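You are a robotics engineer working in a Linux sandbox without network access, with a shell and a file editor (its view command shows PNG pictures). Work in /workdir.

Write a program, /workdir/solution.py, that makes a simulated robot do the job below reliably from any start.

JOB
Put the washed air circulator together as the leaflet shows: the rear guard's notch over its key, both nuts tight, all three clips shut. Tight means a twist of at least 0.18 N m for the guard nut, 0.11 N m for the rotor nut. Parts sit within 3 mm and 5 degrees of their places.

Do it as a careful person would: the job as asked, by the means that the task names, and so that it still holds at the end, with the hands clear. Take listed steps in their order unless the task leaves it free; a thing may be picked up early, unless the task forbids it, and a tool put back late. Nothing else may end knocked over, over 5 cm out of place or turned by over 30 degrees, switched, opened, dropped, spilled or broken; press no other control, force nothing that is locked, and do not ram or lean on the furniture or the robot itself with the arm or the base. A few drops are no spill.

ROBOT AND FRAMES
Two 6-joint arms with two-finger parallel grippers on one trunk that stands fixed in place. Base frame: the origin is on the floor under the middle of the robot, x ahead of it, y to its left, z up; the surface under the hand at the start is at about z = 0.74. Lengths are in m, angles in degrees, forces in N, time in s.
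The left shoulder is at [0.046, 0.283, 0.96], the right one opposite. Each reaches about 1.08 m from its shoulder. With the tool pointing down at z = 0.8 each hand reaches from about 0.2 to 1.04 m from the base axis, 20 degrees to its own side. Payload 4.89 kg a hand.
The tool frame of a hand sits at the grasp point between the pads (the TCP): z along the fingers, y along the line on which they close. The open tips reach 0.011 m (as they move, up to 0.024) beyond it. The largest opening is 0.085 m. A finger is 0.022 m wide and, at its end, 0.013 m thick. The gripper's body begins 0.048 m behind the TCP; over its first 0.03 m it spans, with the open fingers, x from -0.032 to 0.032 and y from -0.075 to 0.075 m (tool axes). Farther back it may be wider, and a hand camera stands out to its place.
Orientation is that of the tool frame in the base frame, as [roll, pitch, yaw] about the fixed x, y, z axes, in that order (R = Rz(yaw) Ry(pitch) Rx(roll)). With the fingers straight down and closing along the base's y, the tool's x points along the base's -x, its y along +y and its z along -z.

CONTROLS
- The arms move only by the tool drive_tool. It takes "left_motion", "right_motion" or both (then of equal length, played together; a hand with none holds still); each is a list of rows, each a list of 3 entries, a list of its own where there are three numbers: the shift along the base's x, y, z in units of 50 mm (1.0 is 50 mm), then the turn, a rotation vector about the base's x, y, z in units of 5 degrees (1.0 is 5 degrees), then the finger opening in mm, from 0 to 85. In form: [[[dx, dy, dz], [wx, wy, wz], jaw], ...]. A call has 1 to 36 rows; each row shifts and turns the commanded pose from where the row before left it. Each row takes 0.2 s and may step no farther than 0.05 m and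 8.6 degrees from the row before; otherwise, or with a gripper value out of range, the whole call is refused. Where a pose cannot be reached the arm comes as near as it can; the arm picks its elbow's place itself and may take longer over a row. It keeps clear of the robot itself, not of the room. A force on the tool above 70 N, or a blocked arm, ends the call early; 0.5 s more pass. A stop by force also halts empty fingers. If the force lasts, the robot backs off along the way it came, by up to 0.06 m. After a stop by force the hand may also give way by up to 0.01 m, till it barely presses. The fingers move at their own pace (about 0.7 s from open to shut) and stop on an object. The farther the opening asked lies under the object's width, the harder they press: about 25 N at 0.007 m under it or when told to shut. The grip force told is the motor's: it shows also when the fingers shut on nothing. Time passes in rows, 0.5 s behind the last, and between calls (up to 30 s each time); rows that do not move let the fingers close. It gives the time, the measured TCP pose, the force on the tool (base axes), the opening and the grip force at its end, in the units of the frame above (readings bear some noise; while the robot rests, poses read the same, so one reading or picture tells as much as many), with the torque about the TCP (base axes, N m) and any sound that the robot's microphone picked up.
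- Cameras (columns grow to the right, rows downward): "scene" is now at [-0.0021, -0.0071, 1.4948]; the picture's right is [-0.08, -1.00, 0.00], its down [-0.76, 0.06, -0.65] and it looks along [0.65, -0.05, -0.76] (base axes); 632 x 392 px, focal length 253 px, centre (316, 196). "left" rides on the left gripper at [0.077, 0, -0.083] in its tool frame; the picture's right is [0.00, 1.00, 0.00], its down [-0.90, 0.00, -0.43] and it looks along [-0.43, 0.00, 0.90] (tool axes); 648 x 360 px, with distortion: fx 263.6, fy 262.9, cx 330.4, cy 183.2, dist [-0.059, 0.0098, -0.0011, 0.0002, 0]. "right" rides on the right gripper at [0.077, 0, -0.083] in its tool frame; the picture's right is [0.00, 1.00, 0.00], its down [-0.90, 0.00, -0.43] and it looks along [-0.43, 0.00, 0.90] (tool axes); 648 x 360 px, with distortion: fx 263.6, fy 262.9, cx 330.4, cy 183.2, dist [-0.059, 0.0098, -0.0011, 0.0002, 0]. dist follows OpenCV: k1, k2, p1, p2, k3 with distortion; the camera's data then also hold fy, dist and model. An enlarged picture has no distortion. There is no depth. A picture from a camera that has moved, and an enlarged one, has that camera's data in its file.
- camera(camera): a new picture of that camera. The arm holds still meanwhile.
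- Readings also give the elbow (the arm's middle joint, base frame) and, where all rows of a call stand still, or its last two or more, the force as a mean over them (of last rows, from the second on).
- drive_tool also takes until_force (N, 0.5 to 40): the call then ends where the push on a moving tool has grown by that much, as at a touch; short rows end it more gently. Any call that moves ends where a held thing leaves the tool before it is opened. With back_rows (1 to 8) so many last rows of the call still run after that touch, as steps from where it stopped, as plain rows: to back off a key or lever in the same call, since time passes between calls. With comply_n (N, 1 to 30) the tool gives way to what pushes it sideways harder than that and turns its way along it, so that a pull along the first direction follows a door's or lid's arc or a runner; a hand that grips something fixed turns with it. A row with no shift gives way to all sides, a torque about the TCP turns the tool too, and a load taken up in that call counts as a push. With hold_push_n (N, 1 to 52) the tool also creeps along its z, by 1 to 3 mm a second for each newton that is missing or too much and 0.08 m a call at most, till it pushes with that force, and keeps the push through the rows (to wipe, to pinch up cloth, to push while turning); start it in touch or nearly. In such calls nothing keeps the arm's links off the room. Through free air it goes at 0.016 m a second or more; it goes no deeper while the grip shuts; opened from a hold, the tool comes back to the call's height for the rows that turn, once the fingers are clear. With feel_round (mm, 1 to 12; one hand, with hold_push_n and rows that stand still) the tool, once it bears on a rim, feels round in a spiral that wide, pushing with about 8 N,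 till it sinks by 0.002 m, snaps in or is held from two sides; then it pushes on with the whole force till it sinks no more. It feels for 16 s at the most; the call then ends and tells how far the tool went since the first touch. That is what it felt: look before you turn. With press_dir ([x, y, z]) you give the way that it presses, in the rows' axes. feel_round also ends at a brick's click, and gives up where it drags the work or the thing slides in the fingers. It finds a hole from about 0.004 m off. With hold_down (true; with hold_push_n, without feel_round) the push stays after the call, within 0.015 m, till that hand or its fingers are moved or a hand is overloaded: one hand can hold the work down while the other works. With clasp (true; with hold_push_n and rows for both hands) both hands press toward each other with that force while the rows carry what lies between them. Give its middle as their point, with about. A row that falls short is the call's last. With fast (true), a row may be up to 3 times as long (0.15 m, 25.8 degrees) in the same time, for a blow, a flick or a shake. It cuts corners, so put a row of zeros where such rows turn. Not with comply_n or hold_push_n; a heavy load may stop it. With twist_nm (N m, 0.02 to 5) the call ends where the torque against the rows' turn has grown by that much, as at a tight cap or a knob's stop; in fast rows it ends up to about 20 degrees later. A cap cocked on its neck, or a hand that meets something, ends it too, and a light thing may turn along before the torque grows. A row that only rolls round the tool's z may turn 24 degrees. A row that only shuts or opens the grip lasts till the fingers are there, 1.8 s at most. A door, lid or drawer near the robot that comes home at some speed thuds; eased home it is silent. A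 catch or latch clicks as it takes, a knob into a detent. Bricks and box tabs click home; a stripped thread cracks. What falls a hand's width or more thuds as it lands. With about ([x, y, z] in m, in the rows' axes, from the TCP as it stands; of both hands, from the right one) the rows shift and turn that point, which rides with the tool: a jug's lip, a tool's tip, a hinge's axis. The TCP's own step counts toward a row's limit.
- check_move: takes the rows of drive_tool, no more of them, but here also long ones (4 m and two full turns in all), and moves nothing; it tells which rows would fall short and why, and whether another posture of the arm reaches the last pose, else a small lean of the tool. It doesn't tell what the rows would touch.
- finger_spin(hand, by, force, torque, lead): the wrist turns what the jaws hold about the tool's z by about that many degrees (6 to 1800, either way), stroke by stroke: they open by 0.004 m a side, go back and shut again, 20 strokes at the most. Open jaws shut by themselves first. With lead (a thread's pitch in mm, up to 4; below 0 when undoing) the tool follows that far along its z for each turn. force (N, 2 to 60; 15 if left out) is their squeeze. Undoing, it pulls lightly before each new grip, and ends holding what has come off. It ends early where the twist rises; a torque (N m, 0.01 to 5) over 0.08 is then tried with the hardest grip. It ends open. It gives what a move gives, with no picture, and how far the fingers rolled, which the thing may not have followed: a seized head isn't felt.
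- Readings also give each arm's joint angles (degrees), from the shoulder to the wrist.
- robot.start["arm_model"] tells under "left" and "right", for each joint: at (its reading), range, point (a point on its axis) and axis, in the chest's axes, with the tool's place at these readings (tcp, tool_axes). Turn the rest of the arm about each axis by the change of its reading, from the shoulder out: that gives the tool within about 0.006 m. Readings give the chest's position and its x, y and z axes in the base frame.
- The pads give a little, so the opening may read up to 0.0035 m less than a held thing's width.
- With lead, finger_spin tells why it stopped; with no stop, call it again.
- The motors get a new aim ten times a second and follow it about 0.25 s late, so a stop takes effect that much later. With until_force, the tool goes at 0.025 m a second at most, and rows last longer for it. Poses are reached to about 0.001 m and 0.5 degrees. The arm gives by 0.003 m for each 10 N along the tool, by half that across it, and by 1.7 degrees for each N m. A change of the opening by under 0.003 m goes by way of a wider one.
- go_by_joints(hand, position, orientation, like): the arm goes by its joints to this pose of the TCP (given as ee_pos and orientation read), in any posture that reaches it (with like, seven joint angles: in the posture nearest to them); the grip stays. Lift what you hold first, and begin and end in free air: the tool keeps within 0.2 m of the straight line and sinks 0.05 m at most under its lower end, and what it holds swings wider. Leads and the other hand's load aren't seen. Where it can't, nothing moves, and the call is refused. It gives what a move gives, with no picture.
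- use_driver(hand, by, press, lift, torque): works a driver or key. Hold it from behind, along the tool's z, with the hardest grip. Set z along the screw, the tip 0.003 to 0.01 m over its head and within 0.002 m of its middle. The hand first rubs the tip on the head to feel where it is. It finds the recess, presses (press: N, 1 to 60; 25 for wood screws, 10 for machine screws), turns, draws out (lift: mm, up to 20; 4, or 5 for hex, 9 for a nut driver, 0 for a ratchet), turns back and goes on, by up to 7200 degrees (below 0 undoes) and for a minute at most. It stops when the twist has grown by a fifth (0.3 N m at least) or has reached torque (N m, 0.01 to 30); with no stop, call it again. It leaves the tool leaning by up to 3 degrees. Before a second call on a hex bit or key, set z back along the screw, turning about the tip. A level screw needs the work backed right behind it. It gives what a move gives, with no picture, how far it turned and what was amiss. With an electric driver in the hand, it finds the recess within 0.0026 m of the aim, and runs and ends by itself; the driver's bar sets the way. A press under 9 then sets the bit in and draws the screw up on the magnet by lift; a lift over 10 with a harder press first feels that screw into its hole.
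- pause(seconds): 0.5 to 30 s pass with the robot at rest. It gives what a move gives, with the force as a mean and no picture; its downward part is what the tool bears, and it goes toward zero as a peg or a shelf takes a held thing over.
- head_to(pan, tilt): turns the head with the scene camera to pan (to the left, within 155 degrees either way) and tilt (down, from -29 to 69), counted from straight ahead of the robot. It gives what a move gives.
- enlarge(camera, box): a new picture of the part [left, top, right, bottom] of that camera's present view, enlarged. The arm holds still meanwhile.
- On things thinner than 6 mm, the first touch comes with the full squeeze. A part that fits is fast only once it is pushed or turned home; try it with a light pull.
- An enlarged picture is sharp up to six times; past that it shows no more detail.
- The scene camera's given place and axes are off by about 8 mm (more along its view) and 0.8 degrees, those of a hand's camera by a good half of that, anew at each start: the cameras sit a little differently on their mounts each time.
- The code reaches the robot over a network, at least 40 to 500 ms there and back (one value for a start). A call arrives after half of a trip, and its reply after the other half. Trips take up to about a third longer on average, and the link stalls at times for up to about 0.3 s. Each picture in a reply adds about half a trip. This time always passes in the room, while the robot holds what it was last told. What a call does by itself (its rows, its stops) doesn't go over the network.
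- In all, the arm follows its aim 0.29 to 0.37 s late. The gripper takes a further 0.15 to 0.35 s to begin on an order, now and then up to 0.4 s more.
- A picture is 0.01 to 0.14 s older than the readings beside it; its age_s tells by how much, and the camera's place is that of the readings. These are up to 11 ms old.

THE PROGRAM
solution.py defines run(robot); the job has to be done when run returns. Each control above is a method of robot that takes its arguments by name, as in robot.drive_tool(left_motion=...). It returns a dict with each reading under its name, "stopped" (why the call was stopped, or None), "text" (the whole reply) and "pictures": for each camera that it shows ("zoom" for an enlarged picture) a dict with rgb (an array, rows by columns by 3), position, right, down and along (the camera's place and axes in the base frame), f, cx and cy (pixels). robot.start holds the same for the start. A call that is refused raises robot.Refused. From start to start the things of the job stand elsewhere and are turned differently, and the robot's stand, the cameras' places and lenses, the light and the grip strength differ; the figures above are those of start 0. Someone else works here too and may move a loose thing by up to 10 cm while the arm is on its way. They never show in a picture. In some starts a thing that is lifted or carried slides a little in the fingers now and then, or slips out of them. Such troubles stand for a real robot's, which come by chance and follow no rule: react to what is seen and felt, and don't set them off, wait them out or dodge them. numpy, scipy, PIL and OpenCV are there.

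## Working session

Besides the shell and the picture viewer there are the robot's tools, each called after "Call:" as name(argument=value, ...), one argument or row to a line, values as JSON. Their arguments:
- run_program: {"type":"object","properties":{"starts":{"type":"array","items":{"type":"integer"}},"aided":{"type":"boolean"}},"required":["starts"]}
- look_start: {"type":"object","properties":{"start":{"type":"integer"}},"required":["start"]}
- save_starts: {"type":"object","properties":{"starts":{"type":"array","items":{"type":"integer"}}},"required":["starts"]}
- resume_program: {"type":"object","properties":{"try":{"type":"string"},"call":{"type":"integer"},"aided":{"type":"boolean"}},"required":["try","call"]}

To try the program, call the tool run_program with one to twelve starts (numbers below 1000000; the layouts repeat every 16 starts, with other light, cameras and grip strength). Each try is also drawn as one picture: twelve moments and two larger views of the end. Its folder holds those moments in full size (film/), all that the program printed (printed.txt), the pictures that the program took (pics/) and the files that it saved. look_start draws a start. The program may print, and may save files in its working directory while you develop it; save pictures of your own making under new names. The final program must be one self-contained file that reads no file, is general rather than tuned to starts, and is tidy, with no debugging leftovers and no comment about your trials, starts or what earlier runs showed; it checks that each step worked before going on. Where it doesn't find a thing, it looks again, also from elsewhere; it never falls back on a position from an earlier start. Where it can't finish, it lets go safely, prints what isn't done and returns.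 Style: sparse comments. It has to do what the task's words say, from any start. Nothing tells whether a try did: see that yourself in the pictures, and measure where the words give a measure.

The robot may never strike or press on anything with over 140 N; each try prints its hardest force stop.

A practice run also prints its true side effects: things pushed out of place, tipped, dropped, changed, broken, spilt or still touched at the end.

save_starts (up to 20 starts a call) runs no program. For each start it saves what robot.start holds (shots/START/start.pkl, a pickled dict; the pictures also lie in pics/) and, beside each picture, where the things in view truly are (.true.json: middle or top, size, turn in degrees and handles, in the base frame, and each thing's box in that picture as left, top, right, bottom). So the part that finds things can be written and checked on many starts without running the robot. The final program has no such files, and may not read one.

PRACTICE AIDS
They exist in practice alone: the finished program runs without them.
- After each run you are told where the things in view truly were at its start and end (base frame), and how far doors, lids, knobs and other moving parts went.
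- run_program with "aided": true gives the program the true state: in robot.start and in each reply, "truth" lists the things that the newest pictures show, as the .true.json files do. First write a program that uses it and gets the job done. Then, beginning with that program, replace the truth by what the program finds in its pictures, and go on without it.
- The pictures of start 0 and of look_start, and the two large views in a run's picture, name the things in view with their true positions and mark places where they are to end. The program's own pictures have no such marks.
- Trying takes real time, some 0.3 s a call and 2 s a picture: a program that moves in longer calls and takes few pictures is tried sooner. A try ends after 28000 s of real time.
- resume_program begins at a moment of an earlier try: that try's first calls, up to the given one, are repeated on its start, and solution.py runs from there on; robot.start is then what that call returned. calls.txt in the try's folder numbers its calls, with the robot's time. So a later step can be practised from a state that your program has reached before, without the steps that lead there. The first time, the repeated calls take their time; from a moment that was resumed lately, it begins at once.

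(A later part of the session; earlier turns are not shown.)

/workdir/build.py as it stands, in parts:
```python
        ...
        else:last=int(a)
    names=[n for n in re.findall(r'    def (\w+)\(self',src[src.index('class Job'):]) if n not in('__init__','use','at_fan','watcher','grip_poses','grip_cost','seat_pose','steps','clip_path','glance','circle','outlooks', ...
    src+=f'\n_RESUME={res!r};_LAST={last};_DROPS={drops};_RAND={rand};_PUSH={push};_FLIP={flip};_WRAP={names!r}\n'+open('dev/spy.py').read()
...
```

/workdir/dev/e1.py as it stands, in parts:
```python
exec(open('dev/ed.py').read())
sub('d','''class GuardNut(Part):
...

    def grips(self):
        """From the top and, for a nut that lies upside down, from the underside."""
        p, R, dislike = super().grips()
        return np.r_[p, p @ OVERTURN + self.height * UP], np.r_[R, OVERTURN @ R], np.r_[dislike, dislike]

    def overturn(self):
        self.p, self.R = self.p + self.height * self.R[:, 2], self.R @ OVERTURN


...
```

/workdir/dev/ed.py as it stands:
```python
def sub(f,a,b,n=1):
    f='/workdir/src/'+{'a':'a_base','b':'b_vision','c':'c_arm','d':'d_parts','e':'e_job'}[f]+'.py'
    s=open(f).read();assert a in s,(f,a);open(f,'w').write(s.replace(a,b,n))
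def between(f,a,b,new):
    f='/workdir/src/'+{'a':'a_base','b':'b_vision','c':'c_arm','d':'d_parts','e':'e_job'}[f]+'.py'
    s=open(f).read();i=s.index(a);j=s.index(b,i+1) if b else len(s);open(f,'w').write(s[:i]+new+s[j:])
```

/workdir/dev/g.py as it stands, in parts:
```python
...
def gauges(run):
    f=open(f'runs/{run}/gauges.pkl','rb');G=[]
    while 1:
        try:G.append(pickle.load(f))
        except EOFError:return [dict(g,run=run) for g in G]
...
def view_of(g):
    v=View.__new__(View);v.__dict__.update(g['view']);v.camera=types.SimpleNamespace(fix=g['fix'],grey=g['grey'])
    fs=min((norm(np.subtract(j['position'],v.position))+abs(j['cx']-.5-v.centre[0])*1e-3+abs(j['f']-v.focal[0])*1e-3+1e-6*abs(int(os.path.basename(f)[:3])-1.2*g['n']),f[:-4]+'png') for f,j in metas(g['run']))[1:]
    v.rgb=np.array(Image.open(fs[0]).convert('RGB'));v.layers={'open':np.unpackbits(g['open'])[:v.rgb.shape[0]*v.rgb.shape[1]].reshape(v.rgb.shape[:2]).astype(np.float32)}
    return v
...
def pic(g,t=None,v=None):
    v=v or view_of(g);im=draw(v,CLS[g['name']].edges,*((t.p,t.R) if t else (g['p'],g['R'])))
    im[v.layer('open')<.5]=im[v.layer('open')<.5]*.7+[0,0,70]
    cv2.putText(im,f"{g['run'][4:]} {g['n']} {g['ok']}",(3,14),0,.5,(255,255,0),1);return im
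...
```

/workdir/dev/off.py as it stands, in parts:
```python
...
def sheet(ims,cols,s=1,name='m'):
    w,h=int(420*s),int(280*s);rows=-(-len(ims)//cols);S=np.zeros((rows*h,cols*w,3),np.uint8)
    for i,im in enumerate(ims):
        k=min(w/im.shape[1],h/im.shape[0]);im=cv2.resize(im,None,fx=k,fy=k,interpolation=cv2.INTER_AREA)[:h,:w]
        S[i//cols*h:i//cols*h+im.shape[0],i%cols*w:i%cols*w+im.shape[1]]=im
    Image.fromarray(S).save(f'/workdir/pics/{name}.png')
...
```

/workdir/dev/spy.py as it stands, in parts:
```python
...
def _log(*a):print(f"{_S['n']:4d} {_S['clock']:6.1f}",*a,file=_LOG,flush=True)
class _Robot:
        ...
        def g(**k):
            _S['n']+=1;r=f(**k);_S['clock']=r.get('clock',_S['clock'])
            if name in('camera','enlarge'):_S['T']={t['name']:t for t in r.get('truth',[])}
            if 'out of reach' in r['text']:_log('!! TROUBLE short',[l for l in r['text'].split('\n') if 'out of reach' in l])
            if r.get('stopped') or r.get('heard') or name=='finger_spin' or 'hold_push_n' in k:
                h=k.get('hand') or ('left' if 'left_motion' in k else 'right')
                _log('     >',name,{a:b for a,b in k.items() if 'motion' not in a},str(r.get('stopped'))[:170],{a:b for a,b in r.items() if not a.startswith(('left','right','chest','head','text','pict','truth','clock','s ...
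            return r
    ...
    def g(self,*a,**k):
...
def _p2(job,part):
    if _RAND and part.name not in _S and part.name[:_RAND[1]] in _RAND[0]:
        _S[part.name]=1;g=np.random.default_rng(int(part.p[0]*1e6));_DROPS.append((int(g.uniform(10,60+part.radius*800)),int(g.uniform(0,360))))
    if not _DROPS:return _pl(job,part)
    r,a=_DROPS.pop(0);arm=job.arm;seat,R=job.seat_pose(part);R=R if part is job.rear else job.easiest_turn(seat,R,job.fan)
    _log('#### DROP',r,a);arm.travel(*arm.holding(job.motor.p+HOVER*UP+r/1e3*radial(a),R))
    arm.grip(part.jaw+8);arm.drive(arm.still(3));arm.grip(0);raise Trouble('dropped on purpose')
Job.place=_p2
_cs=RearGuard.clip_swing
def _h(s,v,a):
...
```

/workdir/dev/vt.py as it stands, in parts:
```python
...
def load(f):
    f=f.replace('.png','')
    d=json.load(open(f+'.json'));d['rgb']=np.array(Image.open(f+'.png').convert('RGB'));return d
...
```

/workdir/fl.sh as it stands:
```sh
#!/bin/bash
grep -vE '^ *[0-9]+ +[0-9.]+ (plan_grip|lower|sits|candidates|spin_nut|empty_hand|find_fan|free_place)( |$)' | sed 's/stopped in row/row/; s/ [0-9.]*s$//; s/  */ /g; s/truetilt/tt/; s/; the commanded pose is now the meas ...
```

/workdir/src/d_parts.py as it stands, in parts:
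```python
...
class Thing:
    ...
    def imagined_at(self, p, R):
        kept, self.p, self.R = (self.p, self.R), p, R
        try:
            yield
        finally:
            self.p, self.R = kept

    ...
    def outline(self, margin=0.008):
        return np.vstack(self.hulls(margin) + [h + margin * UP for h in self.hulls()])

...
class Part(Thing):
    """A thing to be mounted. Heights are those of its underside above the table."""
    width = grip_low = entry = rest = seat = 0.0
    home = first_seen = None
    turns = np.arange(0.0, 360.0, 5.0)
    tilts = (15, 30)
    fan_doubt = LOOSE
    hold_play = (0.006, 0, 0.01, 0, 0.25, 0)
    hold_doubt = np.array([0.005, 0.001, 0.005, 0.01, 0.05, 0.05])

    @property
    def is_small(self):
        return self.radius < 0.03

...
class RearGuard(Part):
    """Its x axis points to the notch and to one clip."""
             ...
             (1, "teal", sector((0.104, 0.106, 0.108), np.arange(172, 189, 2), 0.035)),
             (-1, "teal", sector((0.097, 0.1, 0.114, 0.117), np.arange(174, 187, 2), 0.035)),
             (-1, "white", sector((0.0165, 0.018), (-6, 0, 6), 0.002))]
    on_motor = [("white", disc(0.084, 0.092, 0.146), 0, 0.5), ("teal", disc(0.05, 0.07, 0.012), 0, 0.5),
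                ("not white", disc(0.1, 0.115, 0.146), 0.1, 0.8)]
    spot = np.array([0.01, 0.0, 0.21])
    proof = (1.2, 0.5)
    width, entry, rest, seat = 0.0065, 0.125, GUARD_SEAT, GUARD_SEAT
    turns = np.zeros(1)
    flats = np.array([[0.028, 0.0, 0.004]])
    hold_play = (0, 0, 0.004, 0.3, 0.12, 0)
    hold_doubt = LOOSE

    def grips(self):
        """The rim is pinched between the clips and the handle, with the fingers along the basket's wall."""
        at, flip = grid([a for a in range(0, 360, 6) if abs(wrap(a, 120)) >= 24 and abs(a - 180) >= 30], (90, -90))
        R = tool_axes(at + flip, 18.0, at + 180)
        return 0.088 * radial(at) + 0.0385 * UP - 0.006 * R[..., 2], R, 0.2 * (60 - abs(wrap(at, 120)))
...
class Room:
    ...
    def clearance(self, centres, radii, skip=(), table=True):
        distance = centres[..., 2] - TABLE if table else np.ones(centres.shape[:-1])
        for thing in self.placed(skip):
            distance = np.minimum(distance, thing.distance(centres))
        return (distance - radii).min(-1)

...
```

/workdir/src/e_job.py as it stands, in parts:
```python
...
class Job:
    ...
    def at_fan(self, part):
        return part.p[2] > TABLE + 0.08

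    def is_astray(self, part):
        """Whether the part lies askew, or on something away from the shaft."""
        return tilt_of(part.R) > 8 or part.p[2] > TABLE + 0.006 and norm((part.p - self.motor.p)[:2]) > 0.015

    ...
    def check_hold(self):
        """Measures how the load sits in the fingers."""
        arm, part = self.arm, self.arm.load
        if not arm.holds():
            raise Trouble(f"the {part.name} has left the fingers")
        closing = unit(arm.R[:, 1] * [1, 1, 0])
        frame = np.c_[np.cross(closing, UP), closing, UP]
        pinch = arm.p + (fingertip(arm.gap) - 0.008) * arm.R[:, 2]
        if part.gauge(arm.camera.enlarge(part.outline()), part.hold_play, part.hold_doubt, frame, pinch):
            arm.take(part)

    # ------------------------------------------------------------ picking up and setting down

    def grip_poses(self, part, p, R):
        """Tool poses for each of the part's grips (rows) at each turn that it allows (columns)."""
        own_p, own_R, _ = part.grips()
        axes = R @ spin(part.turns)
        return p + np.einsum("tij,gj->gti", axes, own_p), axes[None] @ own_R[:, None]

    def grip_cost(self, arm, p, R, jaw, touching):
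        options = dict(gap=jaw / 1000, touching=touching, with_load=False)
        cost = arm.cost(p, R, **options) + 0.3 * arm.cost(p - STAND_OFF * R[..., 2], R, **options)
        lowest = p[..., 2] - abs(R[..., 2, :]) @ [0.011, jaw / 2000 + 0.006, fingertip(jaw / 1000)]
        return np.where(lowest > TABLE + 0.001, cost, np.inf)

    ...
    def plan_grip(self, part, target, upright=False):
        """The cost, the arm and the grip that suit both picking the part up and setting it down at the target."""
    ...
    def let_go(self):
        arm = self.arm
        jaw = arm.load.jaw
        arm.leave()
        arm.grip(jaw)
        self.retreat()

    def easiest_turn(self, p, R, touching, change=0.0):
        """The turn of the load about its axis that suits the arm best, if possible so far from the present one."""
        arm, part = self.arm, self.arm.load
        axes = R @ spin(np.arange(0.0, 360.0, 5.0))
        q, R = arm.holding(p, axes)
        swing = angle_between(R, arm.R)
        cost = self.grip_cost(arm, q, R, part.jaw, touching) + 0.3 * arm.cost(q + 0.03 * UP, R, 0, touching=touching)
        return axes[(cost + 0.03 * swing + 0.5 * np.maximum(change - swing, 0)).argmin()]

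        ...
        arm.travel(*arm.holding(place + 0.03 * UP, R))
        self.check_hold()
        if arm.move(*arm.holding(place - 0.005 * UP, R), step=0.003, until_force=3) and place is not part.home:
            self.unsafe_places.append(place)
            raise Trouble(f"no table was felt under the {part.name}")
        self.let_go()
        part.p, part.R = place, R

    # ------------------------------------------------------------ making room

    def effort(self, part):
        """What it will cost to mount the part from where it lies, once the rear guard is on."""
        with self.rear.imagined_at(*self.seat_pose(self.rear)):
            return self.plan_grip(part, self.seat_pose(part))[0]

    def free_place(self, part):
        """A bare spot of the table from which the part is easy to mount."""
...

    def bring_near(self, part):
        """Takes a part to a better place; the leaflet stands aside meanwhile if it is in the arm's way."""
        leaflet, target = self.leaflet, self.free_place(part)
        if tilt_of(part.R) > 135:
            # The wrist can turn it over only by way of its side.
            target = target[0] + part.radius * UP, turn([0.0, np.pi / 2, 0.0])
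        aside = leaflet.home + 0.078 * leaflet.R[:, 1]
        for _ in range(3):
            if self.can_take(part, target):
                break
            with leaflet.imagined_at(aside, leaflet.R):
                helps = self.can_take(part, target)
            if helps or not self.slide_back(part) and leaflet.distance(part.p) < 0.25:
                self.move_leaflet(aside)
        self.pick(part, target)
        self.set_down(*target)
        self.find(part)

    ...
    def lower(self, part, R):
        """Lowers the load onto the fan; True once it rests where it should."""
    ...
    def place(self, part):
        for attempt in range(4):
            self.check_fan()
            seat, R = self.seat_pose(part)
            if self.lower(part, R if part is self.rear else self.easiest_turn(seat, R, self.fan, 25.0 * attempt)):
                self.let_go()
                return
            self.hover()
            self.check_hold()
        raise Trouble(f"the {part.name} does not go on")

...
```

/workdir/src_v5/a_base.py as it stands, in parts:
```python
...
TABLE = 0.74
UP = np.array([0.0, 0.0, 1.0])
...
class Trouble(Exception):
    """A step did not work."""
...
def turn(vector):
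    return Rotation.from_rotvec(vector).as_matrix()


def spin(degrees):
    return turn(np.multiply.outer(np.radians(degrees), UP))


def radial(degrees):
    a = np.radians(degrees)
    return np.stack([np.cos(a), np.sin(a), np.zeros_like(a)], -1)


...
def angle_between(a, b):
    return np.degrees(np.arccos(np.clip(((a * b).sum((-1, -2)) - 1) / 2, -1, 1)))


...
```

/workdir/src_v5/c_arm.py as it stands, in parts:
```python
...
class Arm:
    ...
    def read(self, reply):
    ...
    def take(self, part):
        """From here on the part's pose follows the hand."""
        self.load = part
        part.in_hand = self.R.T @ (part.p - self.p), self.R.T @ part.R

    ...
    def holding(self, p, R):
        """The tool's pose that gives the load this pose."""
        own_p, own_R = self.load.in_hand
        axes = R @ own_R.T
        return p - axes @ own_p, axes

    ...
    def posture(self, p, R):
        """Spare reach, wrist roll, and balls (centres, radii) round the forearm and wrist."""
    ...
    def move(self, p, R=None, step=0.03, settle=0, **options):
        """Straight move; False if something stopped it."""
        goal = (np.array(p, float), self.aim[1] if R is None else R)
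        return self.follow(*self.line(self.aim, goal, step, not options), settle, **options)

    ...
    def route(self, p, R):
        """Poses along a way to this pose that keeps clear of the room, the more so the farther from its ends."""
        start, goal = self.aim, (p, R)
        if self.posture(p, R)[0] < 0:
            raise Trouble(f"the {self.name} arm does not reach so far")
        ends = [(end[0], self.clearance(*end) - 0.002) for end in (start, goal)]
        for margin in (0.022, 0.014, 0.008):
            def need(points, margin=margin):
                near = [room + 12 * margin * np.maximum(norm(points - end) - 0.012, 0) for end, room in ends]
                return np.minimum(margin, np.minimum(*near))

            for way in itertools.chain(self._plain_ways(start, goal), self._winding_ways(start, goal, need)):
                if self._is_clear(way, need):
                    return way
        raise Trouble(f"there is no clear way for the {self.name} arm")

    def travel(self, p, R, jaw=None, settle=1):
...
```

```bash
cd /workdir; awk '/FLIP/{f=1} f' runs/058_start147/log.txt | ./fl.sh 170 | grep -vE "gauge rear|plan |-> sits|=====" | head -90; echo;  awk '/FLIP/{f=1} f' runs/058_start144/log.txt | ./fl.sh 170 | head -60
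```

```text
 76 176.8 #### FLIP guard nut
 76 176.8 find guard nut
 78 180.0 gauge guard nut ok [86 86 86] p [998.4 229.8 0. ] moved [-0.2 -0.3 0. ] tilt 0.0 | err [ 0.4 -0.2 -0.5] tt 0
 78 180.0 set_upright guard nut
 78 180.0 bring_near guard nut
 78 180.0 survey
 91 199.3 -> place [680. 320. 740.]
 94 211.3 gauge guard nut ok [90 98 62] p [998.9 229.1 0. ] moved [ 0.5 -0.7 0. ] tilt 0.0 | err [ 0.9 -0.9 -0.5] tt 0
 97 217.9 grip 0 gap 45.7
 99 219.7 gauge guard nut HELD ok [94 97 84] p [1002.8 226.3 29. ] moved [ 3. -2.7 -1. ] tilt 13.4 | err [ 1.3 -2. -1.7] tt 0
 99 219.7 set_down
 102 230.5 gauge guard nut HELD ok [ 94 100 79] p [697. 318.1 57.8] moved [ 2. -1.1 3.2] tilt 96.2 | err [3.6 1.1 1. ] tt 93
 103 232.3 > {'until_force': 3} row 3 FORCE's line, as far along as the tool got {} z 0.7958 gap 0.0457 F [-0.7, -0.8, 0.9]
 105 235.7 find guard nut
 107 241.1 gauge guard nut FAIL [36 31 36] p [695. 320. 23.5] moved [0. 0. 0.] tilt 90.0 | err [-19.5 23. 15.5] tt 0
 109 243.8 gauge guard nut FAIL [25 30 9] p [695. 320. 23.5] moved [0. 0. 0.] tilt 90.0 | err [-19.5 23. 15.5] tt 0
 109 243.8 inspect_stray guard nut
 120 264.9 seek guard nut 5 False [680. 320. 23.5] -> [680. 320. 23.5] tilt 90.0 [100. 0. 0.] | err [-19.5 23. 15.5] tt 0
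 120 264.9 -> inspect_stray False
 122 297.2 -> [707.6 298.9 0. ] [1102.2 330.1 0. ] [1139.5 353.5 0. ]
 124 300.4 gauge guard nut ok [66 97 66] p [708.4 296.8 0. ] moved [ 0.8 -2.1 0. ] tilt 0.0 | err [ 1.4 -0.2 -0.5] tt 0
 126 307.8 gauge guard nut ok [81 87 69] p [708.2 296.7 0. ] moved [-0.2 -0.1 0. ] tilt 0.0 | err [ 1.2 -0.3 -0.5] tt 0
 129 314.4 grip 0 gap 46.2
 131 316.3 gauge guard nut HELD ok [92 98 96] p [708.1 297.8 29.7] moved [ 0.5 0.2 -0.2] tilt 0.2 | err [ 1.1 -0.1 0.2] tt 0
 135 324.8 gauge guard nut HELD ok [ 88 100 94] p [688.4 80.5 199. ] moved [-0.4 0.5 1.8] tilt 0.2 | err [ 0.4 -0.5 0.5] tt 0
 138 330.9 gauge guard nut HELD ok [94 97 85] p [689.1 79.6 133. ] moved [-0.1 -0.3 -0.4] tilt 0.5 | err [ 1.1 -0.5 0.5] tt 0
 140 335.3 > {'until_force': 3} row 8 FORCE's line, as far along as the tool got {} z 0.8832 gap 0.0453 F [0.2, -0.3, 0.7]
 140 335.3 -> lower True
 143 338.6 gauge guard nut ok [81 94 69] p [687.8 78.8 117.2] moved [-0. 0. 0.1] tilt 0.1 | err [ 0.8 -0.1 0.7] tt 0
 146 342.9 gauge guard nut ok [80 93 63] p [688.1 79.2 116.9] moved [-0.4 -0.2 -0.3] tilt 0.0 | err [1.1 0.2 0.4] tt 0
 149 415.4 > finger_spin {'hand': 'left', 'by': 900, 'lead': 1.5, 'torque': 0.21} None {'fingers rolled': 900.0, 'strokes': 7} z 0.882 gap 0.0666 F [-0.4, -0.3, -0.5]
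 152 418.8 gauge guard nut ok [80 91 56] p [688.2 79. 113.5] moved [ 0.2 -0.2 -3.4] tilt 0.0 | err [ 1.2 -0. -0. ] tt 0
 152 418.8 -> spin_nut False
 154 422.1 gauge guard nut ok [81 90 63] p [688.2 79. 113.8] moved [-0.1 0.1 0.3] tilt 0.0 | err [1.2 0. 0.3] tt 0
 157 495.8 > finger_spin {'hand': 'left', 'by': 900, 'lead': 1.5, 'torque': 0.21} None {'fingers rolled': 900.0, 'strokes': 7} z 0.8774 gap 0.067 F [0.2, -0.5, 0.4]
 160 499.2 gauge guard nut ok [83 87 68] p [687.8 79. 110.9] moved [-0.3 -0. -2.9] tilt 0.0 | err [ 0.8 -0. 0.4] tt 0
 160 499.2 -> spin_nut False
 162 502.8 gauge guard nut ok [84 91 68] p [688. 79.2 110.8] moved [ 0.2 0.2 -0.1] tilt 0.0 | err [1. 0.2 0.3] tt 0
 165 548.0 > finger_spin {'hand': 'left', 'by': 900, 'lead': 1.5, 'torque': 0.21} the twist at the wrist rose to the torque asked for {'fingers rolled': 350.0, 'strokes':
 168 551.5 gauge guard nut ok [86 93 62] p [687.3 79.5 109.6] moved [-0.7 0.3 -1.2] tilt 0.0 | err [ 1.3 -0.5 1.1] tt 0
 168 551.5 -> spin_nut True
 172 564.9 gauge rotor ok [ 97 100] p [ 984.6 -211.4 -0. ] moved [0.2 0. 0. ] tilt 0.0 | err [-0.] tt 0
 175 571.7 grip 0 gap 35.5
 177 573.5 gauge rotor HELD ok [ 87 100] p [ 986. -209.7 31.6] moved [0.1 1.1 0.2] tilt 0.2 | err [0.6] tt 0
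 181 583.1 gauge rotor HELD ok [ 87 100] p [686.5 80.2 198.4] moved [-0.5 -0.5 0. ] tilt 0.3 | err [0.4] tt 0
 184 589.4 > {'until_force': 3} row 5 FORCE's line, as far along as the tool got {} z 0.949 gap 0.0353 F [-0.6, -1.3, 0.9]
 185 594.8 > {'hold_push_n': 6, 'feel_round': 3, 'press_dir': [0, 0, -1]} row 3 (right hand): it sank and bears again, or is held from two sides {'the right tool went sin
 186 596.1 > {'until_force': 3} row 2 FORCE's line, as far along as the tool got {} z 0.9099 gap 0.0353 F [0.2, 0.2, 0.5]
 186 596.1 -> lower True
 189 599.3 gauge rotor ok [97 41] p [687.1 79.2 127.7] moved [ 0.1 0.1 -0.4] tilt 0.3 | err [-0.3] tt 0
 190 600.7 #### FLIP rotor nut
 190 600.7 find rotor nut
 192 605.5 gauge rotor nut ok [95] p [878.3 24.5 0. ] moved [-0.4 0.2 0. ] tilt 0.0 | err [ 0.3 -0.5 -0.5] tt 0
 192 605.5 set_upright rotor nut
 192 605.5 bring_near rotor nut
 192 605.5 survey
 205 627.7 -> place [680. 360. 740.]
 208 640.2 gauge rotor nut ok [100] p [879.6 26.1 21. ] moved [ 1.3 1.5 -0. ] tilt 180.0 | err [ 1.6 1.1 -0.5] tt 0
 211 646.2 grip 0 gap 0.1
 211 646.2 !! TROUBLE the fingers did not close on the rotor nut
 211 646.2 bring_near rotor nut
 211 646.2 survey
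 225 671.4 -> place [680. 320. 740.]
 228 683.7 gauge rotor nut FAIL [0] p [879.6 26.1 21. ] moved [0. 0. 0.] tilt 180.0 | err [-63.4 -8.9 -0.5] tt 0
 228 683.7 !! TROUBLE the rotor nut is not where it was
 228 683.7 recover rotor nut
 230 689.5 -> find_fan True
 230 689.5 find rotor nut
 232 694.0 gauge rotor nut FAIL [0] p [879.6 26.1 21. ] moved [0. 0. 0.] tilt 180.0 | err [-63.4 -8.9 -0.5] tt 0
 234 696.5 gauge rotor nut FAIL [0] p [879.6 26.1 21. ] moved [0. 0. 0.] tilt 180.0 | err [-63.4 -8.9 -0.5] tt 0
 234 696.5 inspect_stray rotor nut
 245 721.2 seek rotor nut 5 False [879.6 26.1 21. ] -> [879.6 26.1 21. ] tilt 180.0 [ -0. -0. -100.] | err [-63.4 -8.9 -0.5] tt 0
 245 721.2 -> inspect_stray False
 247 737.8 -> [944. 34. 0.] [1291.4 -166.9 0. ] [1292.4 -268.4 0. ]
 249 742.4 gauge rotor nut ok [97] p [944.8 35.1 0. ] moved [0.8 1.1 0. ] tilt 0.0 | err [ 1.8 0.1 -0.5] tt 0
 251 749.9 gauge rotor nut ok [100] p [944.7 35.2 -0. ] moved [-0.1 0. -0. ] tilt 0.0 | err [ 1.7 0.2 -0.5] tt 0
 254 755.9 grip 0 gap 27.0
 256 757.7 gauge rotor nut HELD ok [100] p [944.2 36.8 29.1] moved [ 0.8 0.7 -0.7] tilt 0.1 | err [ 1.2 -0.2 -0.4] tt 0
 260 769.0 gauge rotor nut HELD ok [100] p [688.5 80.1 200.3] moved [-0.2 -0.4 2.6] tilt 0.1 | err [ 2.6 -0.9 -1.2] tt 3
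 263 775.0 > {'until_force': 3} row 6 FORCE's line, as far along as the tool got {} z 0.9359 gap 0.027 F [0.6, -2.2, -0.5]
 263 775.0 -> lower True
 266 778.1 gauge rotor nut ok [98] p [688.3 79.2 163. ] moved [ 0.3 -0.2 -2.6] tilt 0.2 | err [ 2.3 -0.8 -0.5] tt 0
 269 783.0 gauge rotor nut ok [97] p [687.5 79.6 163.7] moved [-1.1 -0.6 0.8] tilt 0.0 | err [ 1.5 -0.4 0.2] tt 0
 272 853.8 > finger_spin {'hand': 'left', 'by': 900, 'lead': 1.25, 'torque': 0.15} None {'fingers rolled': 900.0, 'strokes': 7} z 0.9322 gap 0.0406 F [0.0, 0.3, 0.3]
 275 856.7 gauge rotor nut ok [97] p [687.3 79.4 160.6] moved [-0.2 -0.2 -3.1] tilt 0.0 | err [ 1.3 -0.6 0.1] tt 0
 275 856.7 -> spin_nut False
 277 859.9 gauge rotor nut ok [97] p [687.4 79.5 160.7] moved [0.1 0.1 0.1] tilt 0.0 | err [ 1.4 -0.5 0.2] tt 0
 280 929.7 > finger_spin {'hand': 'left', 'by': 900, 'lead': 1.25, 'torque': 0.15} None {'fingers rolled': 900.0, 'strokes': 7} z 0.9298 gap 0.0405 F [-0.8, -1.4, 0.1]
 283 932.9 gauge rotor nut ok [94] p [687.3 79.4 157.5] moved [-0.1 -0.1 -3.2] tilt 0.0 | err [ 1.3 -0.6 0. ] tt 0
 283 932.9 -> spin_nut False

 73 182.9 #### FLIP guard nut
 73 182.9 find guard nut
 75 188.9 gauge guard nut ok [84 93 72] p [806.8 95.2 0. ] moved [-0.4 0.5 0. ] tilt 0.0 | err [-0.2 -0.8 -0.5] tt 0
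 75 188.9 set_upright guard nut
 75 188.9 bring_near guard nut
 75 188.9 survey
 88 214.9 -> plan right lean 0 cost 4
 88 214.9 -> place [560. -40. 740.]
 88 214.9 -> plan right lean 35 cost 44
 88 214.9 -> plan right lean 35 cost 44
 91 230.7 gauge guard nut ok [94 97 76] p [807. 94.5 0. ] moved [ 0.2 -0.7 -0. ] tilt 0.0 | err [ 0. -1.5 -0.5] tt 0
 94 238.6 grip 0 gap 44.5
 96 240.7 gauge guard nut HELD ok [100 100 96] p [805.7 96.1 29.8] moved [-1.6 2.7 -0.2] tilt 0.1 | err [-1.3 1.1 -0.7] tt 0
 96 240.7 set_down
 99 251.4 gauge guard nut HELD ok [100 97 94] p [576.7 -41.2 54.6] moved [ 1. -0.1 0.4] tilt 89.7 | err [ 1.2 -0.2 -1.4] tt 90
 100 256.0 > {'until_force': 3} row 12 FORCE's line, as far along as the tool got {} z 0.7727 gap 0.0445 F [1.2, 0.2, 1.2]
 102 259.6 find guard nut
 104 264.0 gauge guard nut ok [87 81 97] p [559.6 -34.6 23.5] moved [-0.4 5.4 -0. ] tilt 90.0 | err [ 0.1 -0.6 0.5] tt 90
 104 264.0 bring_near guard nut
 104 264.0 survey
 117 288.0 -> plan right lean 0 cost 4
 117 288.0 -> place [520. -80. 740.]
 117 288.0 -> plan left lean 90 cost inf
 117 288.0 -> plan left lean 90 cost inf
 117 288.0 slide_back guard nut
 117 288.0 -> slide_back False
 117 288.0 move_leaflet
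 121 308.3 grip 0 gap 3.0
 126 321.1 survey
 139 346.8 leaflet True [795.8 242. 740. ] (array([ 3. , -1.6]), np.float64(-0.3))
 139 346.8 -> plan left lean 90 cost inf
 139 346.8 -> plan left lean 90 cost inf
 139 346.8 slide_back guard nut
 139 346.8 -> slide_back False
 139 346.8 -> plan left lean 90 cost inf
 139 346.8 -> plan left lean 90 cost inf
 139 346.8 slide_back guard nut
 139 346.8 -> slide_back False
 139 346.8 -> plan left lean 90 cost inf
 139 346.8 !! TROUBLE the guard nut is out of reach
 139 346.8 -> sits False
 139 346.8 -> plan left lean 90 cost inf
 139 346.8 bring_near guard nut
 139 346.8 survey
 153 388.9 -> plan right lean 0 cost 9
 153 388.9 -> place [520. 0. 740.]
 153 388.9 -> plan left lean 90 cost inf
 153 388.9 -> plan left lean 90 cost inf
 153 388.9 slide_back guard nut
 153 388.9 -> slide_back False
 153 388.9 -> plan left lean 90 cost inf
 153 388.9 -> plan left lean 90 cost inf
 153 388.9 slide_back guard nut
 153 388.9 -> slide_back False
 153 388.9 -> plan left lean 90 cost inf
 153 388.9 -> plan left lean 90 cost inf
 153 388.9 slide_back guard nut
 153 388.9 -> slide_back False
 153 388.9 -> plan left lean 90 cost inf
 153 388.9 !! TROUBLE the guard nut is out of reach
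```

```bash
cd /workdir; sed -n 97,108p runs/058_start147/calls.txt | cut -c1-300; grep -E "^ *(102|103|104) " runs/058_start147/log.txt | cut -c1-400; cat > dev/t2.py <<'E'
import sys;sys.argv=sys.argv[:1]
exec(open('dev/g.py').read())
run='058_start147'
G={g['n']:g for g in gauges(run)}
job=load(run,6);v=view_of(G[102])
print(v.tool_p,v.tool_R.round(2)*100)
a=job.arms[0]
for t in job.room.things:
    if t.p is not None:print(t.name,t.p*1e3,round(t.yaw))
for dz in (0,-.01,-.03):print(a.posture(v.tool_p+dz*UP,v.tool_R)[:2],a.clearance(v.tool_p+dz*UP,v.tool_R,.045)*1e3)
print(a.posture(v.tool_p,v.tool_R)[2]*1e3)
sheet([pic(G[n]) for n in (94,99,102,107)],2,s=1.4)
E
python3 dev/t2.py
```

```text
97 217.9 s drive_tool
98 219.7 s drive_tool
99 219.8 s enlarge
100 228.3 s drive_tool
101 230.5 s drive_tool
102 230.6 s enlarge
103 232.3 s drive_tool
104 233.9 s drive_tool
105 235.7 s drive_tool
106 241.1 s drive_tool
107 241.2 s enlarge
108 243.8 s drive_tool
 102  230.5    gauge guard nut HELD ok [ 94 100  79] p [697.  318.1  57.8] moved [ 2.  -1.1  3.2] tilt 96.2 | err [3.6 1.1 1. ] truetilt 93 0.4s
 103  232.3      > drive_tool {'until_force': 3} stopped in row 3 (left hand): the force on the tool changed by as much as was asked; the commanded pose now lies on the row's line, as far along as the tool got {} z 0.7958 gap 0.0457 F [-0.7, -0.8, 0.9]
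[0.7 0.3 0.8] [[-60.   1.  80.]
 [ 77.  26.  58.]
 [-20.  97. -16.]]
motor [688.6  79.1 740. ] -1
leaflet [1066.6  104.9  740. ] -90
rear guard [688.6  79.1 844.5] -1
guard nut [998.6 230.1 740. ] 0
rotor [ 984.4 -211.5  740. ] -71
rotor nut [878.7  24.4 740. ] 0
front guard [ 710.8 -220.4  740. ] 0
(np.float64(0.25735460564308826), np.float64(-66.79282045780336)) -71.36690041782109
(np.float64(0.25735460564308826), np.float64(-66.79282045780336)) -81.36690041782109
(np.float64(0.25735460564308826), np.float64(-66.79282045780336)) -101.36690041782111
[[ 481.8  307.   740.8]
 [ 475.   308.8  799.2]
 [ 468.2  310.6  857.6]
 [ 461.4  312.5  916. ]
 [ 454.5  314.3  974.3]
 [ 447.7  316.1 1032.7]
 [ 440.9  317.9 1091.1]
 [ 488.3  331.1  740.8]
 [ 466.3  249.   740.8]
 [ 441.3  179.8  716.6]
 [ 457.   175.6  779.6]]
```

View /workdir/pics/m.png

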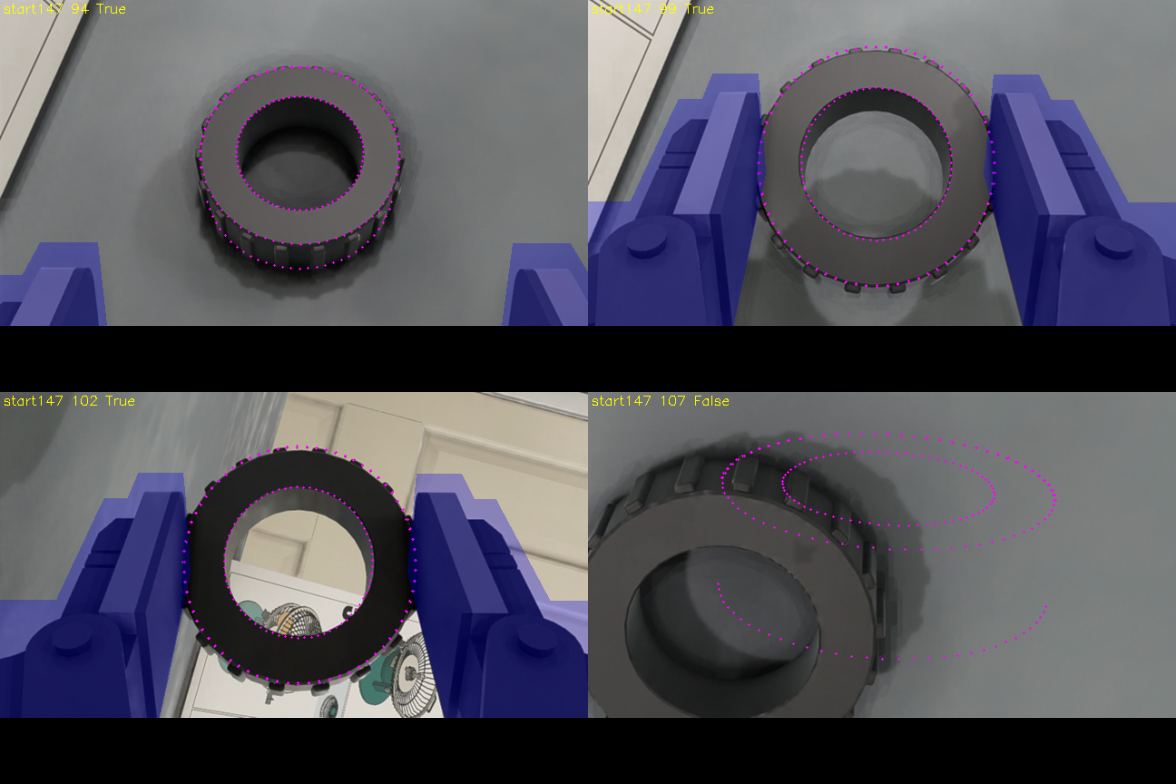

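```bash
cd /workdir; cat > dev/t3.py <<'E'
exec(open('dev/off.py').read())
job=load('058_start144',6);n=job.guard_nut
for t in job.room.things:
    if t.p is not None:print(t.name,t.p*1e3,round(t.yaw))
place=np.array([.56,-.04,.74])
for a in range(0,360,45):
    pose=place+n.radius*UP,spin(a)@turn([0,np.pi/2,0])
    n.overturn();t=time.time();c1=job.plan_grip(n,pose)[0];n.overturn()
    with n.imagined_at(*pose):
        c2=job.plan_grip(n,(place,np.eye(3)))[0]
        c3=[job.grip_cost(arm,*job.grip_poses(n,*pose),n.jaw,[n]).min(1).round() for arm in job.arms]
    print(a,round(c1,1),round(c2,1),round(time.time()-t,1),c3[1][10:22])
E
python3 dev/t3.py
```

```text
motor [ 735.7 -174.7  740. ] 110
leaflet [796.3 160.4 740. ] -1
rear guard [ 735.7 -174.7  844.7] 110
guard nut [807.2  94.8 740. ] 0
rotor [949.8  21.7 740. ] -69
rotor nut [786.4   0.1 740. ] 0
front guard [1011.  -184.4  740. ] 0
0 43.9 inf 6.1 [inf inf inf inf inf inf inf inf inf inf inf inf]
45 48.6 62.0 5.3 [inf inf inf inf inf inf inf inf  4. 30.  0. 12.]
90 39.6 43.0 5.4 [inf inf inf inf inf inf  5. inf  1. 15.  1.  3.]
135 inf 36.8 5.8 [15. inf  7. inf  2. inf  2. inf  2. 12.  2.  2.]
180 inf 40.8 6.0 [inf inf inf inf  6. inf  4. inf  4. 10.  4.  1.]
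225 56.5 45.6 5.4 [inf inf inf inf 11. inf  6. inf  5. 10.  5.  1.]
270 45.0 37.3 5.7 [16. inf  7. inf  3. inf  2. inf  2. 12.  3.  2.]
315 39.2 inf 5.4 [inf inf inf inf inf inf inf inf inf inf inf inf]
```

```bash
cd /workdir; cat > dev/e2.py <<'E'
exec(open('dev/ed.py').read())
sub('a','''def radial(degrees):''','''TURNS = spin(np.arange(0.0, 360.0, 5.0))


def radial(degrees):''')
sub('d','''    turns = np.arange(0.0, 360.0, 5.0)
''','''    turns = TURNS
''')
sub('d','''    turns = np.zeros(1)
''','''    turns = TURNS[:1]
''')
sub('e','''        axes = R @ spin(part.turns)
''','''        axes = R @ part.turns
''')
sub('d','''    def grips(self):
        """Tool poses in the part's frame, and how much each is disliked."""''','''    def standing(self, place, R):
        """The pose in which the part, so turned, touches the table over this place."""
        with self.imagined_at(place, R):
            return place + (TABLE - self.outline(0.0)[:, 2].min()) * UP, R

    def grips(self):
        """Tool poses in the part's frame, and how much each is disliked."""''')
sub('d','''    home = first_seen = None
''','''    home = first_seen = gripped_with = None
''')
between('e','    def easiest_turn(','    # ------------------------------------------------------------ making room','''    def easiest_turn(self, p, axes, touching, change=0.0):
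        """Of these turns of the load, the arm's easiest, if possible so far from the present one; None if none goes."""
        arm, part = self.arm, self.arm.load
        q, R = arm.holding(p, axes)
        swing = angle_between(R, arm.R)
        cost = self.grip_cost(arm, q, R, part.jaw, touching) + 0.3 * arm.cost(q + 0.03 * UP, R, 0, touching=touching)
        cost = cost + 0.03 * swing + 0.5 * np.maximum(change - swing, 0)
        return axes[cost.argmin()] if np.isfinite(cost.min()) else None

    def set_down(self, place, R):
        """Sets the load down on the table; at a new place it lets go only after a touch."""
        arm, part = self.arm, self.arm.load
        p, turned = place, self.easiest_turn(place, R @ TURNS, [part])
        if turned is None:
            # The part has swung in the fingers, so the hand keeps the lean that it gripped with.
            p, turned = part.standing(place, part.gripped_with @ part.in_hand[1])
            turned = self.easiest_turn(p + 0.015 * UP, TURNS @ turned, [part])
        if turned is None:
            self.unsafe_places.append(place)
            raise Trouble(f"the {part.name} cannot be set down")
        arm.travel(*arm.holding(p + 0.03 * UP, turned))
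        self.check_hold()
        untouched = arm.move(arm.aim[0] + p - 0.005 * UP - part.p, step=0.003, until_force=3)
        if untouched and place is not part.home:
            self.unsafe_places.append(place)
            raise Trouble(f"no table was felt under the {part.name}")
        self.let_go()
        part.p, part.R = place, turned if angle_between(R @ TURNS, turned).min() < 3 else spin(part.yaw)

''')
sub('e','''        arm.take(part)
        if not self.at_fan(part) and not self.is_astray(part):''','''        arm.take(part)
        part.gripped_with = arm.R
        if not self.at_fan(part) and not self.is_astray(part):''')
sub('e','''            # The wrist can turn it over only by way of its side.
            target = target[0] + part.radius * UP, turn([0.0, np.pi / 2, 0.0])
''','''            target = self.half_turn(part, target[0])
''')
sub('e','''    def bring_near(self, part):''','''    def half_turn(self, part, place):
        """The wrist can turn a nut over only by way of its side; this is the best such pose."""
        def effort(pose):
            first = self.plan_grip(part, pose)[0]
            with part.imagined_at(*pose):
                return first + self.plan_grip(part, (place, np.eye(3)))[0]

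        return min((part.standing(place, R @ turn([0.0, np.pi / 2, 0.0])) for R in TURNS[::9]), key=effort)

    def bring_near(self, part):''')
sub('e','''            if self.lower(part, R if part is self.rear else self.easiest_turn(seat, R, self.fan, 25.0 * attempt)):
''','''            R = self.easiest_turn(seat, R @ part.turns, [*self.fan, self.rear], 25.0 * attempt)
            if R is None:
                raise Trouble(f"the {part.name} sits too crooked in the fingers")
            if self.lower(part, R):
''')
sub('c','''        ends = [(end[0], self.clearance(*end) - 0.002) for end in (start, goal)]
''','''        ends = [(end[0], self.clearance(*end) - 0.002) for end in (start, goal)]
        if ends[1][1] < -0.015:
            raise Trouble(f"there is no room for the {self.name} arm")
''')
E
python3 dev/e2.py; sed -i 's/R=R if part is job.rear else job.easiest_turn(seat,R,job.fan)/R=R if part is job.rear else job.easiest_turn(seat,R@TURNS,job.fan)/' dev/spy.py; sed -i "s/'is_astray','can_take')/'is_astray','can_take','half_turn')/" build.py; grep -n "touching" src/*.py
```

```text
src/c_arm.py:84:    def clearance(self, p, R, gap=None, touching=(), with_load=True):
src/c_arm.py:97:        near = self.room.clearance(placed(front), front[:, 3], skip + list(touching), table=not touching)
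src/c_arm.py:265:        room = np.minimum(self.clearance(points, axes, touching=[self.load]), 0.015).mean(0)
src/e_job.py:265:    def grip_cost(self, arm, p, R, jaw, touching):
src/e_job.py:266:        options = dict(gap=jaw / 1000, touching=touching, with_load=False)
src/e_job.py:277:            touching = [part, self.rear, *self.fan] if p[2] > TABLE + 0.08 else [part]
src/e_job.py:279:                return self.grip_cost(arm, *self.grip_poses(part, p, R), part.jaw, touching)
src/e_job.py:343:    def easiest_turn(self, p, axes, touching, change=0.0):
src/e_job.py:348:        cost = self.grip_cost(arm, q, R, part.jaw, touching) + 0.3 * arm.cost(q + 0.03 * UP, R, 0, touching=touching)
```

```bash
cd /workdir; cat > dev/e3.py <<'E'
exec(open('dev/ed.py').read())
between('e','    def set_down(','    # ------------------------------------------------------------ making room','''    def landing(self, place, R):
        """The load's pose for setting it down. If it has swung far in the fingers, the hand keeps its first lean."""
        part = self.arm.load
        p, R = place, self.easiest_turn(place, R @ TURNS, [part])
        if R is None:
            p, R = part.standing(place, part.gripped_with @ part.in_hand[1])
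            R = self.easiest_turn(p + 0.015 * UP, TURNS @ R, [part])
        if R is None:
            self.unsafe_places.append(place)
            raise Trouble(f"the {part.name} cannot be set down")
        return p, R

    def set_down(self, place, R):
        """Sets the load down on the table; at a new place it lets go only after a touch."""
        arm, part = self.arm, self.arm.load
        for _ in range(3):
            p, turned = self.landing(place, R)
            arm.travel(*arm.holding(p + 0.03 * UP, turned))
            self.check_hold()
            if part.R[:, 2] @ turned[:, 2] > np.cos(np.radians(4)):
                break
        if arm.move(arm.p + p - 0.005 * UP - part.p, step=0.003, until_force=3) and place is not part.home:
            self.unsafe_places.append(place)
            raise Trouble(f"no table was felt under the {part.name}")
        self.let_go()
        part.p, part.R = p, turned

''')
sub('e','''            R = self.easiest_turn(seat, R @ part.turns, [*self.fan, self.rear], 25.0 * attempt)
''','''            if part is not self.rear:
                R = self.easiest_turn(seat, TURNS, self.fan, 25.0 * attempt)
''')
E
python3 dev/e3.py;  sed -i "s/'can_take','half_turn')/'can_take','half_turn','landing')/" build.py
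python3 - <<'E'
s=open('/workdir/dev/spy.py').read()
s=s.replace("_cs=RearGuard.clip_swing","""_et=Job.easiest_turn
def _e2(job,*a):
    r=_et(job,*a)
    if r is None:_log('   !! TROUBLE-ish no turn goes')
    return r
Job.easiest_turn=_e2
_cs=RearGuard.clip_swing""")
open('/workdir/dev/spy.py','w').write(s)
E
python3 build.py spy 8 flip=guard_nut
```

```text
(no output)
```

Call:
run_program(
  starts=[160,163],
  aided=true,
)

```text
start 160: the program ran to its end; ended at 1074 s after 372 calls; force stops 0; side effects: none; picture: runs/059_start160/film.png
truly, at the start (base frame, m): circulator motor middle [0.736, -0.174, 0.824], turned -160.0 degrees; rear wire guard middle [0.466, -0.124, 0.761], turned -14.0 degrees; rotor middle [0.948, 0.027, 0.754], turned 51.0 degrees; front wire guard middle [1.011, -0.184, 0.769], turned 89.0 degrees; guard nut middle [0.807, 0.096, 0.748], turned -70.0 degrees; rotor nut middle [0.786, 0.001, 0.751], turned 145.0 degrees; lower guard clip middle [0.437, -0.237, 0.777], turned to -0.0 degrees (shut 90.0, open 0.0); right guard clip middle [0.567, -0.104, 0.777], turned to -0.0 degrees (shut 90.0, open 0.0); leaflet middle [0.795, 0.26, 0.873], turned 0.0 degrees; left guard clip middle [0.386, -0.058, 0.777], turned to -0.0 degrees (shut 90.0, open 0.0)
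truly, at the end (base frame, m): circulator motor middle [0.735, -0.173, 0.824], turned -162.0 degrees; rear wire guard middle [0.737, -0.182, 0.866], turned -162.0 degrees; rotor middle [0.948, 0.027, 0.754], turned 51.0 degrees; front wire guard middle [1.011, -0.184, 0.769], turned 89.0 degrees; guard nut middle [0.735, -0.173, 0.856], turned -60.0 degrees; rotor nut middle [0.786, 0.001, 0.751], turned 145.0 degrees; right guard clip middle [0.662, -0.253, 0.882], turned to -0.0 degrees (shut 90.0, open 0.0)
truly, parts that move: lower guard clip turns from 90 (shut) to 0 (open) degrees: -0 at the start, -0 to -0 on the way, -0 at the end; right guard clip turns from 90 (shut) to 0 (open) degrees: -0 at the start, -0 to -0 on the way, -0 at the end; left guard clip turns from 90 (shut) to 0 (open) degrees: -0 at the start, -0 to -0 on the way, -0 at the end
Looking again, because the right arm was stopped: stopped in row 11 (right hand): the held thing left the tool; the commanded pose is now the measured one.
Looking again, because the left arm was stopped: stopped in row 20 (left hand): the held thing left the tool; the commanded pose is now the measured one.
The air circulator is assembled.

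start 163: the program ran to its end; ended at 327 s after 114 calls; force stops 0; side effects: none; picture: runs/059_start163/film.png
truly, at the start (base frame, m): circulator motor middle [0.687, 0.079, 0.824], turned 90.0 degrees; rear wire guard middle [0.757, 0.38, 0.761], turned 93.0 degrees; rotor middle [0.981, -0.214, 0.754], turned 169.0 degrees; front wire guard middle [0.711, -0.22, 0.769], turned -151.0 degrees; guard nut middle [0.998, 0.23, 0.748], turned -65.0 degrees; rotor nut middle [0.878, 0.025, 0.751], turned 46.0 degrees; left guard clip middle [0.718, 0.285, 0.777], turned to -0.0 degrees (shut 90.0, open 0.0); right guard clip middle [0.707, 0.471, 0.777], turned to -0.0 degrees (shut 90.0, open 0.0); lower guard clip middle [0.874, 0.387, 0.777], turned to -0.0 degrees (shut 90.0, open 0.0)
truly, at the end (base frame, m): circulator motor middle [0.687, 0.079, 0.824], turned 90.0 degrees; rear wire guard middle [0.678, 0.08, 0.866], turned 90.0 degrees; rotor middle [0.981, -0.214, 0.754], turned 169.0 degrees; front wire guard middle [0.711, -0.22, 0.769], turned -151.0 degrees; guard nut middle [0.672, 0.339, 0.762], turned -124.0 degrees; rotor nut middle [0.878, 0.025, 0.751], turned 46.0 degrees; right guard clip middle [0.634, 0.173, 0.882], turned to -0.0 degrees (shut 90.0, open 0.0); lower guard clip middle [0.795, 0.079, 0.882], turned to -0.0 degrees (shut 90.0, open 0.0); left guard clip middle [0.633, -0.013, 0.882], turned to -0.0 degrees (shut 90.0, open 0.0)
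truly, parts that move: left guard clip turns from 90 (shut) to 0 (open) degrees: -0 at the start, -0 to -0 on the way, -0 at the end; right guard clip turns from 90 (shut) to 0 (open) degrees: -0 at the start, -0 to -0 on the way, -0 at the end; lower guard clip turns from 90 (shut) to 0 (open) degrees: -0 at the start, -0 to -0 on the way, -0 at the end
Looking again, because the guard nut is not where it was.
set_down
    p, turned = self.landing(place, R)
                ~~~~~~~~~~~~^^^^^^^^^^
  File "solution.py", line 1518, in landing
    p, R = place, self.easiest_turn(place, R @ TURNS, [part])
                  ~~~~~~~~~~~~~~~~~^^^^^^^^^^^^^^^^^^^^^^^^^^
  File "solution.py", line 2018, in _e2
    r=_et(job,*a)
  File "solution.py", line 1509, in easiest_turn
    q, R = arm.holding(p, axes)
           ~~~~~~~~~~~^^^^^^^^^
  File "solution.py", line 481, in holding
    return p - axes @ own_p, axes
           ~~^~~~~~~~~~~~~~
TypeError: unsupported operand type(s) for -: 'NoneType' and 'float'
```

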